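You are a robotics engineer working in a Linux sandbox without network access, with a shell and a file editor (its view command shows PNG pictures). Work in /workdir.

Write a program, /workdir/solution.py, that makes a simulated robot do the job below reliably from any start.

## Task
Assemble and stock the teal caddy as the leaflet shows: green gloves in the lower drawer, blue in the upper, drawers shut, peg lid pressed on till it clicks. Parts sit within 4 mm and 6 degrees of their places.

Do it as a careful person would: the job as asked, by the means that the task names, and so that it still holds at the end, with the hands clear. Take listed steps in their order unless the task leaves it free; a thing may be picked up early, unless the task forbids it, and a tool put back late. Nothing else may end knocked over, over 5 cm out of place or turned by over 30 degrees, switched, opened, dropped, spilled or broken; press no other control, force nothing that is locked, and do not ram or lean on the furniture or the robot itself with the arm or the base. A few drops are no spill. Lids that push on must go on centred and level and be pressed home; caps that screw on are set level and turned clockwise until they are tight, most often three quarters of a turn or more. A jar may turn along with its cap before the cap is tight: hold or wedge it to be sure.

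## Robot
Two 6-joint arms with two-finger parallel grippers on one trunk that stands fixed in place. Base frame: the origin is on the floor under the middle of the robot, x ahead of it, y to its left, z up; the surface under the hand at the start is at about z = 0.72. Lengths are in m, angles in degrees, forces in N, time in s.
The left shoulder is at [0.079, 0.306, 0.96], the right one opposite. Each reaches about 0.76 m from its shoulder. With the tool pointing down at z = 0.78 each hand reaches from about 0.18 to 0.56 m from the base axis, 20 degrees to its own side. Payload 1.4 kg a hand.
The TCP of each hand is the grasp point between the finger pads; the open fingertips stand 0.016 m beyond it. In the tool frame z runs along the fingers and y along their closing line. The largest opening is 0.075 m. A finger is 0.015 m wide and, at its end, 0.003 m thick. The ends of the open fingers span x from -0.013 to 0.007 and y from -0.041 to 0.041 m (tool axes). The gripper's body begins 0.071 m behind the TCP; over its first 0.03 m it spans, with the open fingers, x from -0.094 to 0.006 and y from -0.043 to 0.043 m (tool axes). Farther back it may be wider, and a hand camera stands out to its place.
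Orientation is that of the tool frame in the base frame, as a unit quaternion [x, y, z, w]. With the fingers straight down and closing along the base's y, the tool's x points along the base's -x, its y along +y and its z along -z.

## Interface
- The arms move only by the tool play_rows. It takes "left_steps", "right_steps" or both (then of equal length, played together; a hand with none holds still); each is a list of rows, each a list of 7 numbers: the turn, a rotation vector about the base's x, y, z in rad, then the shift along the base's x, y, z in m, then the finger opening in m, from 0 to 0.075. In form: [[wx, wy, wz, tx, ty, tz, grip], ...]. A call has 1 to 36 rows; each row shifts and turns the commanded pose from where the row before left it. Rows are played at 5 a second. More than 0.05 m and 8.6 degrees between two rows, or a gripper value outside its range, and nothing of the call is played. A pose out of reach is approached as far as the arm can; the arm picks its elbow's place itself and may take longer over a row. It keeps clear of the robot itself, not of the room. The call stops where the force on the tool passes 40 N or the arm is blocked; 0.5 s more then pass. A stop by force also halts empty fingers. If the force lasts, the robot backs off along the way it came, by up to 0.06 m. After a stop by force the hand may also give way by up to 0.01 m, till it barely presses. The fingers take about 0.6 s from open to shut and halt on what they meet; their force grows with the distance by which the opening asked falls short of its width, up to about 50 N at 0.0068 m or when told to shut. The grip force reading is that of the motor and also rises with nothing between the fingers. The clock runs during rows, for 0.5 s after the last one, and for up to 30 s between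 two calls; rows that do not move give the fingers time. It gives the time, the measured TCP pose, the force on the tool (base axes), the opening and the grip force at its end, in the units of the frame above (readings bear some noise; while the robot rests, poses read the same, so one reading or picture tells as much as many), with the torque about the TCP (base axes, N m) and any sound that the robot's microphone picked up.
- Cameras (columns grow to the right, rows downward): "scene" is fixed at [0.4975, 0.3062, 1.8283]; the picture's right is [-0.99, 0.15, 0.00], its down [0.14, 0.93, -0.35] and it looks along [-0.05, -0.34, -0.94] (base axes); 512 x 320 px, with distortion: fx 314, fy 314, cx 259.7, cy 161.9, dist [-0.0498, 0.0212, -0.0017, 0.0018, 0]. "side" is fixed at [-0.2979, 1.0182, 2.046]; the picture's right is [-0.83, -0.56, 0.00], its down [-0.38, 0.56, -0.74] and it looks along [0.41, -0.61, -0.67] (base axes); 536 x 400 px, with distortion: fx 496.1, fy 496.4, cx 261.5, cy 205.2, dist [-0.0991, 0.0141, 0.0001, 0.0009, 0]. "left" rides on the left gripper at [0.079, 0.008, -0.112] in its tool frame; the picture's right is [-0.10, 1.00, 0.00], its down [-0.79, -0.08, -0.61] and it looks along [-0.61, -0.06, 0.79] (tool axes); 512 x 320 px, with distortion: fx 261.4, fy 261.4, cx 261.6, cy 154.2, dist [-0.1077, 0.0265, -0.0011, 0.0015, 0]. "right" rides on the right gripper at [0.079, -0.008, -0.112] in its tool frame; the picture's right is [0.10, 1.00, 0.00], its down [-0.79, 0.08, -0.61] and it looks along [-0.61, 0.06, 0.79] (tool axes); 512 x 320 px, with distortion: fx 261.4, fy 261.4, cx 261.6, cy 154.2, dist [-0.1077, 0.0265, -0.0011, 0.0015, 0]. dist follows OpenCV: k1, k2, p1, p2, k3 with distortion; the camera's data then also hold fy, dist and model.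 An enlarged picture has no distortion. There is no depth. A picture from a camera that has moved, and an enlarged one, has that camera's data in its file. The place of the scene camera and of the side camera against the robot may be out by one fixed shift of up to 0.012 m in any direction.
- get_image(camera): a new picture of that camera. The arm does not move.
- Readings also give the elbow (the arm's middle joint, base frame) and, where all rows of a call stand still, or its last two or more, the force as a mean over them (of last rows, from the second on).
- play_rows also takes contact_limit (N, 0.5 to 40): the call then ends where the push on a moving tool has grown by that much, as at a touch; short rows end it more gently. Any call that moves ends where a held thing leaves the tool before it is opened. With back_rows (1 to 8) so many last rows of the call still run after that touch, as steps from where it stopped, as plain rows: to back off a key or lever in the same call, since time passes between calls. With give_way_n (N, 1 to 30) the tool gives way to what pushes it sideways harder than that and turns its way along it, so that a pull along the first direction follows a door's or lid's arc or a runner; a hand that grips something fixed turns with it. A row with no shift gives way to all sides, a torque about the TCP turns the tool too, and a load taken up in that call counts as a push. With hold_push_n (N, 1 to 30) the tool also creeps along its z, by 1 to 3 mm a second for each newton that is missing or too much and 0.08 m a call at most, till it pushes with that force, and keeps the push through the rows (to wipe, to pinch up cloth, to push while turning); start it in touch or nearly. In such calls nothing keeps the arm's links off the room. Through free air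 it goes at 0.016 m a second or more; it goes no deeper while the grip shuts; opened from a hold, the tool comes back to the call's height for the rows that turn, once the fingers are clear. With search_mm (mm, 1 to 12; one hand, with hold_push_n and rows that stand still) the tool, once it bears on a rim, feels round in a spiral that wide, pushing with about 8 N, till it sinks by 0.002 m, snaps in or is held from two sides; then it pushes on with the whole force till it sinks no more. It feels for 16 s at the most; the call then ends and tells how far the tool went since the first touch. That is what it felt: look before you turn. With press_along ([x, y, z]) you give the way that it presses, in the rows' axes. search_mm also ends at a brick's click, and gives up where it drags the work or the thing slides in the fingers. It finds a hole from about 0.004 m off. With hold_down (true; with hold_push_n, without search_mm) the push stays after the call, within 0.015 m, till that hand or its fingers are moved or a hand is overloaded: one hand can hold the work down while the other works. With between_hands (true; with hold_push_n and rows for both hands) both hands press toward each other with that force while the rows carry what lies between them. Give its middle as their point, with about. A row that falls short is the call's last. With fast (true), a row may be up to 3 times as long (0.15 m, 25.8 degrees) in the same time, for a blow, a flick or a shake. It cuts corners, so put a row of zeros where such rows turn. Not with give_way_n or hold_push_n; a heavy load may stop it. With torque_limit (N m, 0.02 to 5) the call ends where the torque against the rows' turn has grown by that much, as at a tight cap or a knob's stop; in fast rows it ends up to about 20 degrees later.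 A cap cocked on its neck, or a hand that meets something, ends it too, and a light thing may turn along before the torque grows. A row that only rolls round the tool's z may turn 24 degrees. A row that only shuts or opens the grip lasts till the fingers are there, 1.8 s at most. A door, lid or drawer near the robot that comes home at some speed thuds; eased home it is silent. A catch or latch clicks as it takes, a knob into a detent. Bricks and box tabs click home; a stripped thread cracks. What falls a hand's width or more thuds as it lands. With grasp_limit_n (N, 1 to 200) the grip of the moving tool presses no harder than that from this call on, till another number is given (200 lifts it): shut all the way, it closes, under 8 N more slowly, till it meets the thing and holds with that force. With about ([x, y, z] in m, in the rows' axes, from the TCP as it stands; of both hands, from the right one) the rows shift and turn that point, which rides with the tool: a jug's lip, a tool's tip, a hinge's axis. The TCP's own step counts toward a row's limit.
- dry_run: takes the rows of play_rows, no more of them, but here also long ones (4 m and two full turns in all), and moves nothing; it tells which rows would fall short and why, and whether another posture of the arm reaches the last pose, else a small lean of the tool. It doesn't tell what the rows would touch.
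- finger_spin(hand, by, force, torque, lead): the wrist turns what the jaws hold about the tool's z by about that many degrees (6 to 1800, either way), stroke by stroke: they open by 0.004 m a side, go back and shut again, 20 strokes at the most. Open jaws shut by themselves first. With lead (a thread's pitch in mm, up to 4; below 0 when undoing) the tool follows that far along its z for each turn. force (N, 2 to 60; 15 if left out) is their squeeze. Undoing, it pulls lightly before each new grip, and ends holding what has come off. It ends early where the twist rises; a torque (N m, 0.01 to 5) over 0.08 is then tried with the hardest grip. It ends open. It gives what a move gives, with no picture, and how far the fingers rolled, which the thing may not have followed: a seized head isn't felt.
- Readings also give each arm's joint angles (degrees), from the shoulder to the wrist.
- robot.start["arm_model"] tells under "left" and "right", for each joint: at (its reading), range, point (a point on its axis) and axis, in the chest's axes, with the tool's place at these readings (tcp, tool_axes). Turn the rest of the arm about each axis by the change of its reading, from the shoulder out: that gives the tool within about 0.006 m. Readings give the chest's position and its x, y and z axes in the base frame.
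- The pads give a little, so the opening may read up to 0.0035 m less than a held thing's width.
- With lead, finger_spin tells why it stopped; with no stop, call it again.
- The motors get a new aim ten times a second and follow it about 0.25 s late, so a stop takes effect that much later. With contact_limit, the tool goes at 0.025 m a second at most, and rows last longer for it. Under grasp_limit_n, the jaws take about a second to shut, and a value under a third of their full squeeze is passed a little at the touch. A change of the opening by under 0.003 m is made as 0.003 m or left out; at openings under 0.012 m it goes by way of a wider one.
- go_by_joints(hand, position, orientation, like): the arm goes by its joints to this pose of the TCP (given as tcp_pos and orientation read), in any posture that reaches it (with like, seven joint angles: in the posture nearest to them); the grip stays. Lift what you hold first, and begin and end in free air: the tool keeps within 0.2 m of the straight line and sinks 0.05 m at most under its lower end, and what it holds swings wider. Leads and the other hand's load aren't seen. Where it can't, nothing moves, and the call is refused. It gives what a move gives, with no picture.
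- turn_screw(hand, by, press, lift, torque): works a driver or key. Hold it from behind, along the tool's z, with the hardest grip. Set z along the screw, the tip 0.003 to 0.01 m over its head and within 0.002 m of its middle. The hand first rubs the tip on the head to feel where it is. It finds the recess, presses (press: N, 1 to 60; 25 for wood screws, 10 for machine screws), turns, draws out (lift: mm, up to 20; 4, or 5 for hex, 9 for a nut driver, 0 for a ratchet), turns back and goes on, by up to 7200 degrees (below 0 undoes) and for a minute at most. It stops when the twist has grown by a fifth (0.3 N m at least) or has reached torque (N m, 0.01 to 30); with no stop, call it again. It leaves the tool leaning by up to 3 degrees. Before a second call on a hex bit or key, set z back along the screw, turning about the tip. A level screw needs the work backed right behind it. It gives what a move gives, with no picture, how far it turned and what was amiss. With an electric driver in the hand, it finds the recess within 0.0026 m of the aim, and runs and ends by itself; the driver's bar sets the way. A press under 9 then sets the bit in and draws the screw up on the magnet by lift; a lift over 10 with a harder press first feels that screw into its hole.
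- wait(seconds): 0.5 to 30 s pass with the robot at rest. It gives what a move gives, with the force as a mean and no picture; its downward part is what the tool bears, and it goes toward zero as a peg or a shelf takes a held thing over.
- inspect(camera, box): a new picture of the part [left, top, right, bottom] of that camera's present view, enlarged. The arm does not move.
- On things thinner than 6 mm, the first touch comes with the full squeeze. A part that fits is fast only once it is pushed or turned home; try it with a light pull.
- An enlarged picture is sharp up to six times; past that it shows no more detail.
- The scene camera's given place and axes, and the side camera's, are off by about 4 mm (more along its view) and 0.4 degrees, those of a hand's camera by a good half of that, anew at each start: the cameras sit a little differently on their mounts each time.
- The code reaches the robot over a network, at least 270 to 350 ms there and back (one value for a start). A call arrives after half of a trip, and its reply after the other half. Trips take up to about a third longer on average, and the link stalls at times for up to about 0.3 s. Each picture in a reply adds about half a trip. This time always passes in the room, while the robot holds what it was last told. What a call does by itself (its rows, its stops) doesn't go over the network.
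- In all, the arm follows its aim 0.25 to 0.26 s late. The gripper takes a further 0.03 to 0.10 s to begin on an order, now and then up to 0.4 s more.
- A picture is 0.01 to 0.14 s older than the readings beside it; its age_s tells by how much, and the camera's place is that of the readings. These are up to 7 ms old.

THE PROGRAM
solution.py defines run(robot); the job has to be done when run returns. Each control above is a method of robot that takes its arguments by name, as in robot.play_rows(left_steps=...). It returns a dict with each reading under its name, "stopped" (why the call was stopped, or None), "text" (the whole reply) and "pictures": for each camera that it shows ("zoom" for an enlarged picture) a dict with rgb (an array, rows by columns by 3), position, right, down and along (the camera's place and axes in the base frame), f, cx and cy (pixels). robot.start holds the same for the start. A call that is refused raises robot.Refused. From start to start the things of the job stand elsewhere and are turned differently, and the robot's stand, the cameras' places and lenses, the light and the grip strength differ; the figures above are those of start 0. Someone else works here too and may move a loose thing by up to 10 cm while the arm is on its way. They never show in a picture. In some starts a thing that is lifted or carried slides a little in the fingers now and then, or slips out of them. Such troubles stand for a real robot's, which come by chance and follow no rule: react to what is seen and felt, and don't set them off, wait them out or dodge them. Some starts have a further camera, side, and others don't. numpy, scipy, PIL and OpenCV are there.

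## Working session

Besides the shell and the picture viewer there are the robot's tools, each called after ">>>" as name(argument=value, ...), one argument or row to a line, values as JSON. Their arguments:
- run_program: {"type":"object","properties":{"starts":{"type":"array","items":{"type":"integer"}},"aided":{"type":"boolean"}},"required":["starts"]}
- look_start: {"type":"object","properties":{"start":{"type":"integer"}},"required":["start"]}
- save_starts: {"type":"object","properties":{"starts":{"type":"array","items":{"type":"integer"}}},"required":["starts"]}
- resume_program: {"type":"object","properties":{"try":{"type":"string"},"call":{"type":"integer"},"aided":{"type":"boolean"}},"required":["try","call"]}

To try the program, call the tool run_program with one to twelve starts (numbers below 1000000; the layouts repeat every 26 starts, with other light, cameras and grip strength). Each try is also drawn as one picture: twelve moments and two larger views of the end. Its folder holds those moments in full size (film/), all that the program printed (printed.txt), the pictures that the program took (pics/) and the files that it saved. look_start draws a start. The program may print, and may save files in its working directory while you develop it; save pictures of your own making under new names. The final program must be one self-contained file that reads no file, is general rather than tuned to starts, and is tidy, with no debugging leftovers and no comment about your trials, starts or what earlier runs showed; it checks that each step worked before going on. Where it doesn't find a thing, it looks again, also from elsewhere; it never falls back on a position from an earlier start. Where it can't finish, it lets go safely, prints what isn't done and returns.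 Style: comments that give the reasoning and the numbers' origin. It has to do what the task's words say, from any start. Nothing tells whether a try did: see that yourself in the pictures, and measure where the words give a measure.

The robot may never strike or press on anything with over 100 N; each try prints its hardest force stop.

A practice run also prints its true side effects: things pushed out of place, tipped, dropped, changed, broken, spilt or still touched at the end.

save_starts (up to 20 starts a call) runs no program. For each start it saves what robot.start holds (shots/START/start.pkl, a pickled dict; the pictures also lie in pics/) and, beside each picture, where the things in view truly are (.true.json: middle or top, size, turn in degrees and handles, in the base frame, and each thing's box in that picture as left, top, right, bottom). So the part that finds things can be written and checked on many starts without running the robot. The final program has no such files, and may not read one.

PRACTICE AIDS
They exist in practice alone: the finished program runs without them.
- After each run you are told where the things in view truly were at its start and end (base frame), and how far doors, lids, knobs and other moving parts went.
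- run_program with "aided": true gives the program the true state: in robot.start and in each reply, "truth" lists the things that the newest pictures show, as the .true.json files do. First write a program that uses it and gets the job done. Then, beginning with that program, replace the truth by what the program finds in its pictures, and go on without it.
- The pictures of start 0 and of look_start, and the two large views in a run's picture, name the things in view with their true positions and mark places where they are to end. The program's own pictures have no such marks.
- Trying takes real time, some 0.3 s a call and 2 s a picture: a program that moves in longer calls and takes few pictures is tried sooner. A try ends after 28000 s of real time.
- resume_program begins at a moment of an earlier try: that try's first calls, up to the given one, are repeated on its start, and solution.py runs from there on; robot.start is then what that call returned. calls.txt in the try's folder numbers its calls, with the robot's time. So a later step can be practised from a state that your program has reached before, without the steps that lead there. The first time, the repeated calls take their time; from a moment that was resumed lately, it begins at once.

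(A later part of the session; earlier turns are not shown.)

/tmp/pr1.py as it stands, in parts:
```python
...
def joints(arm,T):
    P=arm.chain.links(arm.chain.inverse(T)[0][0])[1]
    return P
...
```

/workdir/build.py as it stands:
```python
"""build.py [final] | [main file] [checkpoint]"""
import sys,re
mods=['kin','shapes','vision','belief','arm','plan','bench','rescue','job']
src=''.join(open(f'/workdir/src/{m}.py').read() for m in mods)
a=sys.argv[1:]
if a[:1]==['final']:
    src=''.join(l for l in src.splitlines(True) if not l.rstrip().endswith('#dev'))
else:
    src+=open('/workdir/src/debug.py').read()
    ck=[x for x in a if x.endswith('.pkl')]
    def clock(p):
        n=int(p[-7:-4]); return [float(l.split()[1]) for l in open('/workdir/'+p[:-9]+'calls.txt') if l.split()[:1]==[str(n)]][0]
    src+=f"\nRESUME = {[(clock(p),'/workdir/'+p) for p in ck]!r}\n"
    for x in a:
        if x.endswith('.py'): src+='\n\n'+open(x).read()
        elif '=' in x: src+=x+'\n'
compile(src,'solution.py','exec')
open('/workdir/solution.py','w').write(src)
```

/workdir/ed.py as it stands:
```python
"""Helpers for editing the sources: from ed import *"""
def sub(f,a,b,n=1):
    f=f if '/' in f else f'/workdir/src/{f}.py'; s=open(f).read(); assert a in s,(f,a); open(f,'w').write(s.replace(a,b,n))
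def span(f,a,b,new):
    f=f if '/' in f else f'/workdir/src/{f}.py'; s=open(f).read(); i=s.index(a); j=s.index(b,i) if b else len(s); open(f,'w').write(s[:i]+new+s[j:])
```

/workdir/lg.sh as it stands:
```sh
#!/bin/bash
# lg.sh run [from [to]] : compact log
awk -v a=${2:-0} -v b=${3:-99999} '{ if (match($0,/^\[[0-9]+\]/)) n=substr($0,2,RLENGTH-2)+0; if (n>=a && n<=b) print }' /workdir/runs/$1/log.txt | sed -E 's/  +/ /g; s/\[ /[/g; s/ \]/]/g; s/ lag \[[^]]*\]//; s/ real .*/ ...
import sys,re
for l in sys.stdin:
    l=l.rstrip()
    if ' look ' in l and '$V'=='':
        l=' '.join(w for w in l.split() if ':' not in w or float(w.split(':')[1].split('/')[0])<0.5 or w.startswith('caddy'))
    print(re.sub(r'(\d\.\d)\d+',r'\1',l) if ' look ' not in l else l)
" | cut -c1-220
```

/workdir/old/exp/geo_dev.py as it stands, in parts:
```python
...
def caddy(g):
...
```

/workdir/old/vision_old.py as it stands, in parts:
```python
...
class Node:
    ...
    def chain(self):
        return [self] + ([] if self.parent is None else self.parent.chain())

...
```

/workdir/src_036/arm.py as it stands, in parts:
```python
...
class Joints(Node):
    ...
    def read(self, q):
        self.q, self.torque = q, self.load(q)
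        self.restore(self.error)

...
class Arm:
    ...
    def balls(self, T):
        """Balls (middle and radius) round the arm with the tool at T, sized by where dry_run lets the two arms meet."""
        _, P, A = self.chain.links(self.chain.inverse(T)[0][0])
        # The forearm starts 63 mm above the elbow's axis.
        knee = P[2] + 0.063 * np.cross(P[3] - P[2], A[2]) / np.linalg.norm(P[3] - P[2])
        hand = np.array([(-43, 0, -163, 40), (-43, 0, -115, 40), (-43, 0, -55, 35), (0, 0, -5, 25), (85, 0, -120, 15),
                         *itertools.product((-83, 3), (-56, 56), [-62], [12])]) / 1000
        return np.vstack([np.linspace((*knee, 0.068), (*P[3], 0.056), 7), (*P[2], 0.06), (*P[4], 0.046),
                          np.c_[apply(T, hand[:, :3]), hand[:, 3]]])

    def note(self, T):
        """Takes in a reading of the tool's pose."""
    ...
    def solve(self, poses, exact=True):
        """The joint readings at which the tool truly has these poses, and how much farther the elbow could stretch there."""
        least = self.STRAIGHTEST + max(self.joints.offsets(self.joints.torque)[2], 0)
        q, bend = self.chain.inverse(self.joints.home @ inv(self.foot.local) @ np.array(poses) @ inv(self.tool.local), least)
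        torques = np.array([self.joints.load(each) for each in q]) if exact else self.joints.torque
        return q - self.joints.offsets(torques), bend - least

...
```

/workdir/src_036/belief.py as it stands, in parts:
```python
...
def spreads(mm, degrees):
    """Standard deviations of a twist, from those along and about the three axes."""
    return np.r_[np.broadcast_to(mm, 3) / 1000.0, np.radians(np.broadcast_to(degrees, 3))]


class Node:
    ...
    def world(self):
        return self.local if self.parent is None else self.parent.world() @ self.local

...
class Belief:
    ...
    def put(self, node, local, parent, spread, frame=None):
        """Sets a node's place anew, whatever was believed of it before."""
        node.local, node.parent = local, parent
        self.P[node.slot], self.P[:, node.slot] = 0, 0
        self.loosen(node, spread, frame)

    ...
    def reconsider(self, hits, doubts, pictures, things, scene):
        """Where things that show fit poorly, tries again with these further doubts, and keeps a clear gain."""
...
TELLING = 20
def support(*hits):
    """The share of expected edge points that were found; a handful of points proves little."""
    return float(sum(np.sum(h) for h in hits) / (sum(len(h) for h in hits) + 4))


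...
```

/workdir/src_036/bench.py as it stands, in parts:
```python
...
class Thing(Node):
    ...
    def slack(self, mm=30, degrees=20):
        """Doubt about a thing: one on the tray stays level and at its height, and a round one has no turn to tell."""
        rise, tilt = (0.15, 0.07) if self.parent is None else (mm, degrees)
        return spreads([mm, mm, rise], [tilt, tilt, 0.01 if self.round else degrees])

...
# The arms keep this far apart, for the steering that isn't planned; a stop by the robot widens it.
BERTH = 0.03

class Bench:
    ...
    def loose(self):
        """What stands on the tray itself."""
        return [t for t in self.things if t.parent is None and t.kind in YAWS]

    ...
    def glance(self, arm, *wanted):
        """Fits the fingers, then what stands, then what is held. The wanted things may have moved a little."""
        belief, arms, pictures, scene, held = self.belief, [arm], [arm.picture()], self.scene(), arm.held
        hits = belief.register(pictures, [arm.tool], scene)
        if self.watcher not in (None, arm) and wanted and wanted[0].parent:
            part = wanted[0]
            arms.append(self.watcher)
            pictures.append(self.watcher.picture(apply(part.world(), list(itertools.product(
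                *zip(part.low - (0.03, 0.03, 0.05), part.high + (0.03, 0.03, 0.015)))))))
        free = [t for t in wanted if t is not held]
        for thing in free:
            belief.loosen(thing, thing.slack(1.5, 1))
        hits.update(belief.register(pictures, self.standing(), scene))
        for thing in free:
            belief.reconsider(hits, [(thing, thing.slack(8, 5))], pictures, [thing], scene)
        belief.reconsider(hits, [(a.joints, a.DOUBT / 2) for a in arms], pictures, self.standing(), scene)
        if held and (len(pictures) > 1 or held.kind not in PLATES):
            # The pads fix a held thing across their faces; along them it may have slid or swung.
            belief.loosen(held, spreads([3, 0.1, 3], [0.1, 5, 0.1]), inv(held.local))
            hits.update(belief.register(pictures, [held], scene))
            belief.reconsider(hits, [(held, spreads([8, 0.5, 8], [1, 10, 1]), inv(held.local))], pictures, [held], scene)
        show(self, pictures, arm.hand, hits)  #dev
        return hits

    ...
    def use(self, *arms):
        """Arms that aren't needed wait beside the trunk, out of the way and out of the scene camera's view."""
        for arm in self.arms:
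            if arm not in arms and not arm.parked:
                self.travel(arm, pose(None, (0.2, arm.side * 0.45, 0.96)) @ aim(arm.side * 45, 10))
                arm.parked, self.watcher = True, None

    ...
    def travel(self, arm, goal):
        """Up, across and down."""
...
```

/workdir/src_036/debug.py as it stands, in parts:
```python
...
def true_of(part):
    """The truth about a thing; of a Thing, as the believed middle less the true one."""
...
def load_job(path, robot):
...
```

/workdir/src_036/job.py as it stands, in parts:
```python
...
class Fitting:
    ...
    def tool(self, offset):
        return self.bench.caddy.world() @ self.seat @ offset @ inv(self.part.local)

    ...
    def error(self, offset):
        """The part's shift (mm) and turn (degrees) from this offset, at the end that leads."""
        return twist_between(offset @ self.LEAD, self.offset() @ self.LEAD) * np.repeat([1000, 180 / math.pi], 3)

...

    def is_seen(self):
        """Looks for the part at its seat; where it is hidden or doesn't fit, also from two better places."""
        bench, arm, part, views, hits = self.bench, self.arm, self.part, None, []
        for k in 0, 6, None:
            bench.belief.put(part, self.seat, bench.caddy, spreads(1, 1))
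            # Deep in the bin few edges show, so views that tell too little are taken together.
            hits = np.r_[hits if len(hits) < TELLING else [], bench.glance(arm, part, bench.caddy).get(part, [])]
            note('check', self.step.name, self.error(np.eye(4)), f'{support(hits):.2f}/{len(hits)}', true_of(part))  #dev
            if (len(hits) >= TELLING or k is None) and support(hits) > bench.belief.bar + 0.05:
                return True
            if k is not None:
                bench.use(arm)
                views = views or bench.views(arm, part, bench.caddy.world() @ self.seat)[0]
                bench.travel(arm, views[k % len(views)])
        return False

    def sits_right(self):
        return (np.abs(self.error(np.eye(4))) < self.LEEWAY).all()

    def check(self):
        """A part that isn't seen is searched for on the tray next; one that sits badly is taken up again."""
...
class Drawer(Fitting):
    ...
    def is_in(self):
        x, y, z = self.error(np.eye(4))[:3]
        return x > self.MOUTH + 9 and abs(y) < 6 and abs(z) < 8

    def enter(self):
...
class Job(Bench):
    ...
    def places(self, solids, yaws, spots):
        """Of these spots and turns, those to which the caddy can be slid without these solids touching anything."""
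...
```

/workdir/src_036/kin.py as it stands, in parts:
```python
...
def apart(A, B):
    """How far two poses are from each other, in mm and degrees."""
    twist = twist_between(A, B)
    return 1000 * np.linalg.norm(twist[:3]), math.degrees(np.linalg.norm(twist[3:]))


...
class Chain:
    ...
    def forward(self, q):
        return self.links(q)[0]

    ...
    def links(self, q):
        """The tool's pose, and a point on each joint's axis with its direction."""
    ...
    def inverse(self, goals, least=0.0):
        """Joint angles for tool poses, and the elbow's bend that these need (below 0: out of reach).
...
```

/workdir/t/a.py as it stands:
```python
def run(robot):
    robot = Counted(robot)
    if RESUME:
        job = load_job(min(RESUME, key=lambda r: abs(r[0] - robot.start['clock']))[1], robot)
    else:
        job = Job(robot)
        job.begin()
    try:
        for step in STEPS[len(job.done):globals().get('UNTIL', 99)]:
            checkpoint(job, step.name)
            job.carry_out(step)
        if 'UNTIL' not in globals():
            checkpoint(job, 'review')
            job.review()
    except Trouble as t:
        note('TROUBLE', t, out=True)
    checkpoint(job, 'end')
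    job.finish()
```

```bash
cd /workdir && ./lg.sh 036_start236 0 999 | grep -B8 -A16 "TROUBLE" | cut -c1-170; for r in runs/036_*; do echo $r; grep "check the" $r/log.txt | tail -n +16 | cut -c1-140 | tail -6; done
```

```text
[187] route top 959.0 ease 1.0
[188] r tcp [416.1 -247.0 860.0] F [-1.0, -1.1, 1.0] op 12.9
[189] look right caddy:0.90/191
[189] watch 0.9 0.9 [416.7 -248.3 860.1]
[189] route top 960.2 ease 1.0
[190] l tcp [582.0 42.9 807.5] F [-0.2, -0.2, 0.8] op 27.7
[191] l tcp [581.2 42.3 796.6] F [0.4, 0.1, -0.1] op 27.7
[192] look left caddy:0.76/103 drawer:0.18/65
[192] TROUBLE the drawer is not where it was
[192] checkpoint trouble
[193] l tcp [582.5 43.4 795.2] F [-0.8, 0.2, 0.4] op 34.7
[194] r tcp [416.6 -247.6 860.1] F [-0.4, 0.5, 0.5] op 19.9
[194] route top 960.0 ease 1.0
[195] l tcp [201.8 450.2 959.3] F [1.8, 0.7, 1.1] op 34.7
[195] route top 960.0 ease 1.0
[196] r tcp [201.1 -448.7 957.7] F [0.5, 0.1, -1.2] op 19.9
[199] lost drawer 0.4 15.7
[199] lost blue 0.6 0.0
[199] found drawer 0.7 [647.5 176.6] -1.2
[199] found blue 0.6 [480.5 77.8] 0.0
[199] plan the lower drawer left 1.2 turn 0.0 last 0.0 at [-94. 0. 29.] azimuth 0 tilt 45
[199] route top 957.7 ease 1.0
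[200] r tcp [417.8 -249.5 859.4] F [-0.8, -0.5, 0.7] op 19.9
[201] look right caddy:0.89/194 drawer:0.48/9
[201] watch 0.9 0.9 [417.9 -250.6 859.6]
--
[322] r tcp [678.9 -465.3 765.7] F [1.2, -0.3, 0.1] op 39.5
[323] r tcp [678.5 -462.8 763.5] F [-8.2, 2.2, 1.4] op 39.5
[324] r tcp [678.6 -462.8 762.3] F [2.7, -1.3, 0.3] op 39.5
[325] r tcp [674.4 -465.0 756.9] F [6.3, -2.4, -1.1] op 39.5
[326] r tcp [673.4 -464.7 756.7] F [-1.0, 0.7, 0.2] op 21.3
[326] route top 891.6 ease 0.0
[327] r tcp [674.6 -464.8 825.9] F [-0.2, 0.1, 0.6] op 0.0 stopped in row 6 (right hand): the held thing left the tool; the commanded pose is now the measured one
[328] r tcp [674.6 -464.8 826.1] F [0.0, 0.1, -1.2] op 0.0
[328] TROUBLE the right arm was stopped: stopped in row 6 (right hand): the held thing left the tool; the commanded pose is now the measured one
[328] checkpoint trouble
[329] l tcp [549.4 69.2 955.3] F [-1.3, -0.6, -0.6] op 23.0
[330] r tcp [674.6 -464.8 826.1] F [0.4, -0.2, -0.8] op 0.0
[331] r tcp [675.1 -465.0 828.2] F [-0.1, 1.2, 0.5] op 19.9
[331] route top 973.6 ease 1.0
[332] l tcp [197.9 447.7 961.6] F [0.2, 0.0, 0.6] op 23.0
[333] r tcp [672.2 -464.3 850.0] F [1.1, -0.4, -1.0] op 19.9
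[333] route top 975.6 ease -0.0
[334] r tcp [199.1 -448.6 963.5] F [0.8, -0.4, 1.0] op 19.9
[337] found lid 0.8 [672.3 -460.7] 4.2
[337] left lid 0.5 4.0
[337] left lid 0.3 2.5
[337] plan the peg lid right 0.7 turn 0.0 last 0.0 at [0. 0. 33.] azimuth 20 tilt 55
[337] route top 974.0 ease 1.0
[338] l tcp [545.6 70.0 952.9] F [-1.0, 0.9, -0.6] op 23.0
[339] look left caddy:0.85/177
runs/036_start232
[579] check the upper drawer [-4.44  2.37 -7.64  0.74  3.26  0.95] 0.69/27 off [-8  1 -3] tilt 0
runs/036_start233
[584] check the lower drawer [ 0.55 -0.28  0.38  0.06 -0.34 -0.1 ] 0.88/50 off [-3  4  0] tilt 0
[585] check the upper drawer [ 0.51 -0.05 -0.19 -0.16  0.32 -0.83] 0.74/38 off [-3  2  0] tilt 0
runs/036_start234
[541] check the upper drawer [ 0.28 -0.25  0.29  0.05 -0.2  -0.31] 0.70/25 off [12  1 -1] tilt 0
runs/036_start235
[501] check the lower drawer [ 0.92  0.53  0.28 -0.16 -0.07 -0.24] 0.89/52 off [1 0 0] tilt 0
[502] check the upper drawer [ 0.13 -0.12 -0.11  0.12  0.24 -0.16] 0.83/41 off [2 0 0] tilt 0
runs/036_start236
[554] check the upper drawer [ 0.23  0.36  0.23 -0.14 -0.12 -0.02] 0.55/29 off [ 2 -2 -1] tilt 0
runs/036_start237
[567] check the upper drawer [ 0.43 -0.26  0.24 -0.22 -0.21 -0.29] 0.57/32 off [-18  -6  -1] tilt 0
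runs/036_start238
[605] check the lower drawer [ 0.81  0.28  0.43  0.04 -0.1   0.01] 0.83/59 off [-2  1  0] tilt 0
[606] check the upper drawer [ 0.6   0.32 -0.07  0.1   0.33  0.19] 0.78/45 off [-2  0  0] tilt 0
runs/036_start239
[466] check the upper drawer [ 0.44 -0.08  0.15 -0.16  0.01 -0.34] 0.68/35 off [-6  0  0] tilt 0
runs/036_start240
[579] check the upper drawer [ 0.29 -0.1   0.11 -0.13 -0.03 -0.65] 0.72/28 off [ 0 -6 -1] tilt 0
runs/036_start241
[517] check the pink bottle [-1.15 -1.63  0.49  0.94 -1.24 -0.03] 0.68/109 off [3 0 0] tilt 0
[518] check the lower drawer [ 0.42  0.61  0.27 -0.13 -0.05  0.5 ] 0.82/32 off [4 1 0] tilt 0
[519] check the upper drawer [ 0.49 -0.04  0.16  0.07  0.11 -0.04] 0.75/31 off [ 5  0 -1] tilt 0
runs/036_start242
[549] check the upper drawer [ 0.4  -0.    0.27  0.01 -0.15  0.06] 0.73/25 off [-1 -3 -1] tilt 0
runs/036_start243
[500] check the upper drawer [-0.19  0.12  0.3  -0.14 -0.42 -0.69] 0.69/32 off [-8 -5 -1] tilt 0
```

```bash
cd /workdir && python3 - <<'E'
from ed import *
span('job',"    def is_seen(self):","    def sits_right(self):",'''    def is_seen(self):
        """Looks for the part at its seat; where it is hidden or seems amiss, also from two better places."""
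        bench, arm, part, views, hits, amiss = self.bench, self.arm, self.part, None, [], []
        for k in 0, 6, None:
            bench.belief.put(part, self.seat, bench.caddy, spreads(1, 1))
            # Deep in the bin few edges show, so views that tell too little are taken together.
            hits = np.r_[hits if len(hits) < TELLING else [], bench.glance(arm, part, bench.caddy).get(part, [])]
            note('check', self.step.name, self.error(np.eye(4)), f'{support(hits):.2f}/{len(hits)}', true_of(part))  #dev
            if (len(hits) >= TELLING or k is None) and support(hits) > bench.belief.bar + 0.05:
                if self.sits_right():
                    return True
                amiss += [part.local] * bool(views)
            if k is not None:
                bench.use(arm)
                views = views or bench.views(arm, part, bench.caddy.world() @ self.seat)[0]
                bench.travel(arm, views[k % len(views)])
        bench.belief.put(part, (amiss + [self.seat])[0], bench.caddy, spreads(1.5, 1.5))
        return bool(amiss)

''')
sub('job',"""        x, y, z = self.error(np.eye(4))[:3]
        return x > self.MOUTH + 9 and abs(y) < 6 and abs(z) < 8
""","""        \"\"\"The deeper it is in, the less an error across the tower can mean that it has missed.\"\"\"
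        depth, y, z = self.error(np.eye(4))[:3] - (self.MOUTH, 0, 0)
        return depth > 9 and abs(y) < 3 + depth / 10 + 0.5 and abs(z) < 5 + depth / 10
""".replace("3 + depth / 10 + 0.5","5 + depth / 10").replace("5 + depth / 10\n","7 + depth / 10\n"))
sub('bench',"""        for thing in free:
            belief.reconsider(hits, [(thing, thing.slack(8, 5))], pictures, [thing], scene)
""","""        for thing in dict.fromkeys(free + [t for t in self.loose() if support(hits.get(t, [])) < 0.25]):
            belief.reconsider(hits, [(thing, thing.slack(8, 5))], pictures, [thing], scene)
""")
E
grep -n "def is_in" -A5 src/job.py
cat > /tmp/g1.py <<'E'
exec(open('/tmp/f0.py').read())
for d,c in (('036_start233',462),('036_start237',141)):
    job=load_job(f'/workdir/runs/{d}/ck{c:03d}.pkl',None)
    a,b=[arm.balls(arm.tool.world()) for arm in job.arms]
    D=np.linalg.norm(a[:, None, :3] - b[:, :3], axis=2) - a[:, None, 3] - b[:, 3]
    print(d,D.min(),np.unravel_index(D.argmin(),D.shape))
    a,b=[arm.balls(arm.chain.forward(arm.joints.q)) for arm in job.arms]
    D=np.linalg.norm(a[:, None, :3] - b[:, :3], axis=2) - a[:, None, 3] - b[:, 3]
    print('  as read',D.min(),np.unravel_index(D.argmin(),D.shape),[apart(arm.tool.world(),arm.chain.forward(arm.joints.q)) for arm in job.arms])
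E
python3 build.py t/a.py; python3 /tmp/g1.py
```

```text
215:    def is_in(self):
216-        """The deeper it is in, the less an error across the tower can mean that it has missed."""
217-        depth, y, z = self.error(np.eye(4))[:3] - (self.MOUTH, 0, 0)
218-        return depth > 9 and abs(y) < 5 + depth / 10 and abs(z) < 7 + depth / 10
219-
220-    def enter(self):
036_start233 0.03980004720580797 (np.int64(8), np.int64(2))
  as read 0.032435779761566516 (np.int64(8), np.int64(2)) [(np.float64(13.385745205544136), 2.8724637621038407), (np.float64(6.904602346176621), 1.3853675262277478)]
036_start237 0.04018534496215902 (np.int64(8), np.int64(7))
  as read 0.030913471219371554 (np.int64(12), np.int64(13)) [(np.float64(23.68055763143279), 5.192480439415389), (np.float64(26.92126927681003), 6.4347754743258205)]
```

```bash
cd /workdir && python3 - <<'E'
from ed import *
sub('arm','''        """Balls (middle and radius) round the arm with the tool at T, sized by where dry_run lets the two arms meet."""
        _, P, A = self.chain.links(self.chain.inverse(T)[0][0])
''','''        """Balls (middle and radius) round the arm as it reads with the tool at T, sized by where dry_run lets two arms meet."""
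        T, P, A = self.chain.links(self.solve([T], False)[0][0])
''')
sub('bench',"BERTH = 0.03","BERTH = 0.04")
E
python3 build.py t/a.py; cat /tmp/w2.py; grep -h " watch " runs/036_*/log.txt | awk '{print $4}' | sort -n | awk '{a[NR]=$1} END{for(i=1;i<=NR;i+=int(NR/25)) printf "%s ",a[i]; print ""}'; grep -c "NO WATCHER" runs/036_*/log.txt
```

```text
import sys,re,glob; sys.path.insert(0,'/workdir')
src=sys.argv[1]
exec(open(src).read().replace("open('log.txt', 'a')","open('/tmp/log.txt','a')"))
for d in sys.argv[2:]:
    out=[]
    for l in open(d+'/log.txt'):
        m=re.match(r'\[(\d+)\] checkpoint the',l)
        if not m: continue
        job=load_job(f'{d}/ck{int(m.group(1)):03d}.pkl',None); job.berth=BERTH
        step=STEPS[len(job.done)]
        if step.kind in('green','blue','long','drawer','lid','tape'): continue
        v,f=job.plan(step)
        if f is None: out.append('noplan'); continue
        got=[]
        def travel(arm,goal): got.append(goal); raise StopIteration
        job.travel=travel; job.use=lambda *a: None; job.watcher=None
        vs=job.views
        def views(*a):
            r=vs(*a); got.append(r[1](r[0][0])); return r
        job.views=views
        try: f.watch()
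        except StopIteration: pass
        out.append(f'{step.kind}:{got[0]:.2f}')
    print(d[-3:],*out)
0.15 0.21 0.30 0.32 0.37 0.39 0.41 0.43 0.47 0.48 0.49 0.55 0.60 0.61 0.62 0.64 0.67 0.68 0.80 0.81 0.82 0.91 0.92 0.94 0.94 0.96 0.97 0.98 0.99 
runs/036_start232/log.txt:0
runs/036_start233/log.txt:0
runs/036_start234/log.txt:0
runs/036_start235/log.txt:0
runs/036_start236/log.txt:0
runs/036_start237/log.txt:0
runs/036_start238/log.txt:0
runs/036_start239/log.txt:0
runs/036_start240/log.txt:0
runs/036_start241/log.txt:0
runs/036_start242/log.txt:0
runs/036_start243/log.txt:0
```

```bash
cd /workdir && cp solution.py /tmp/new.py && sed -e 's/^BERTH = 0.04/BERTH = 0.03/' -e 's/self.chain.links(self.solve(\[T\], False)\[0\]\[0\])/self.chain.links(self.chain.inverse(T)[0][0])/' solution.py > /tmp/old.py && export OMP_NUM_THREADS=1 OPENBLAS_NUM_THREADS=1; (python3 /tmp/w2.py /tmp/old.py runs/036_* > /tmp/o1.txt &  python3 /tmp/w2.py /tmp/new.py runs/036_* > /tmp/o2.txt; wait); paste -d'\n' /tmp/o1.txt /tmp/o2.txt
```

```text
232 short:0.24 short:0.47 short:0.38 purple:0.63 yellow:0.61 brown:0.68 red:0.43 pink:0.31
232 short:0.24 short:0.47 short:0.36 purple:0.63 yellow:0.61 brown:0.66 red:0.43 pink:0.31
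233 short:0.24 short:0.47 short:0.32 purple:0.49 yellow:0.61 brown:0.65 red:0.39 pink:0.26
233 short:0.21 short:0.46 short:0.29 purple:0.47 yellow:0.56 brown:0.63 red:0.39 pink:0.21
234 short:0.22 short:0.48 short:0.33 purple:0.57 yellow:0.60 brown:0.68 red:0.43 pink:0.40
234 short:0.22 short:0.48 short:0.33 purple:0.57 yellow:0.60 brown:0.68 red:0.43 pink:0.31
235 short:0.25 short:0.48 short:0.37 purple:0.51 yellow:0.61 brown:0.68 red:0.43 pink:0.41
235 short:0.25 short:0.48 short:0.35 purple:0.51 yellow:0.61 brown:0.67 red:0.43 pink:0.37
236 short:0.24 short:0.49 short:0.34 purple:0.47 yellow:0.61 brown:0.63 red:0.30 pink:0.27
236 short:0.24 short:0.47 short:0.34 purple:0.47 yellow:0.56 brown:0.60 red:0.30 pink:0.21
237 short:0.34 short:0.48 short:0.48 purple:0.51 yellow:0.60 brown:0.66 red:0.43 pink:0.40
237 short:0.34 short:0.48 short:0.41 purple:0.48 yellow:0.54 brown:0.66 red:0.43 pink:0.36
238 short:0.30 short:0.49 short:0.39 purple:0.63 yellow:0.61 brown:0.67 red:0.45 pink:0.45
238 short:0.30 short:0.49 short:0.35 purple:0.62 yellow:0.61 brown:0.67 red:0.45 pink:0.41
239 short:0.31 short:0.50 short:0.52 purple:0.58 yellow:0.62 brown:0.68 red:0.45 pink:0.40
239 short:0.31 short:0.48 short:0.52 purple:0.58 yellow:0.60 brown:0.66 red:0.45 pink:0.40
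240 short:0.22 short:0.48 short:0.25 purple:0.50 yellow:0.60 brown:0.66 red:0.30 pink:0.37
240 short:0.22 short:0.45 short:0.25 purple:0.47 yellow:0.59 brown:0.63 red:0.30 pink:0.26
241 noplan short:0.47 short:0.30 purple:0.55 yellow:0.62 brown:0.71 red:0.37 pink:0.38
241 noplan short:0.46 short:0.27 purple:0.54 yellow:0.59 brown:0.71 red:0.37 pink:0.35
242 noplan short:0.44 short:0.34 purple:0.63 yellow:0.61 brown:0.68 red:0.42 pink:0.40
242 noplan short:0.44 short:0.34 purple:0.61 yellow:0.61 brown:0.70 red:0.42 pink:0.40
243 short:0.22 short:0.45 short:0.37 purple:0.58 yellow:0.64 brown:0.68 red:0.47 pink:0.40
243 short:0.22 short:0.45 short:0.35 purple:0.58 yellow:0.59 brown:0.66 red:0.47 pink:0.32
```

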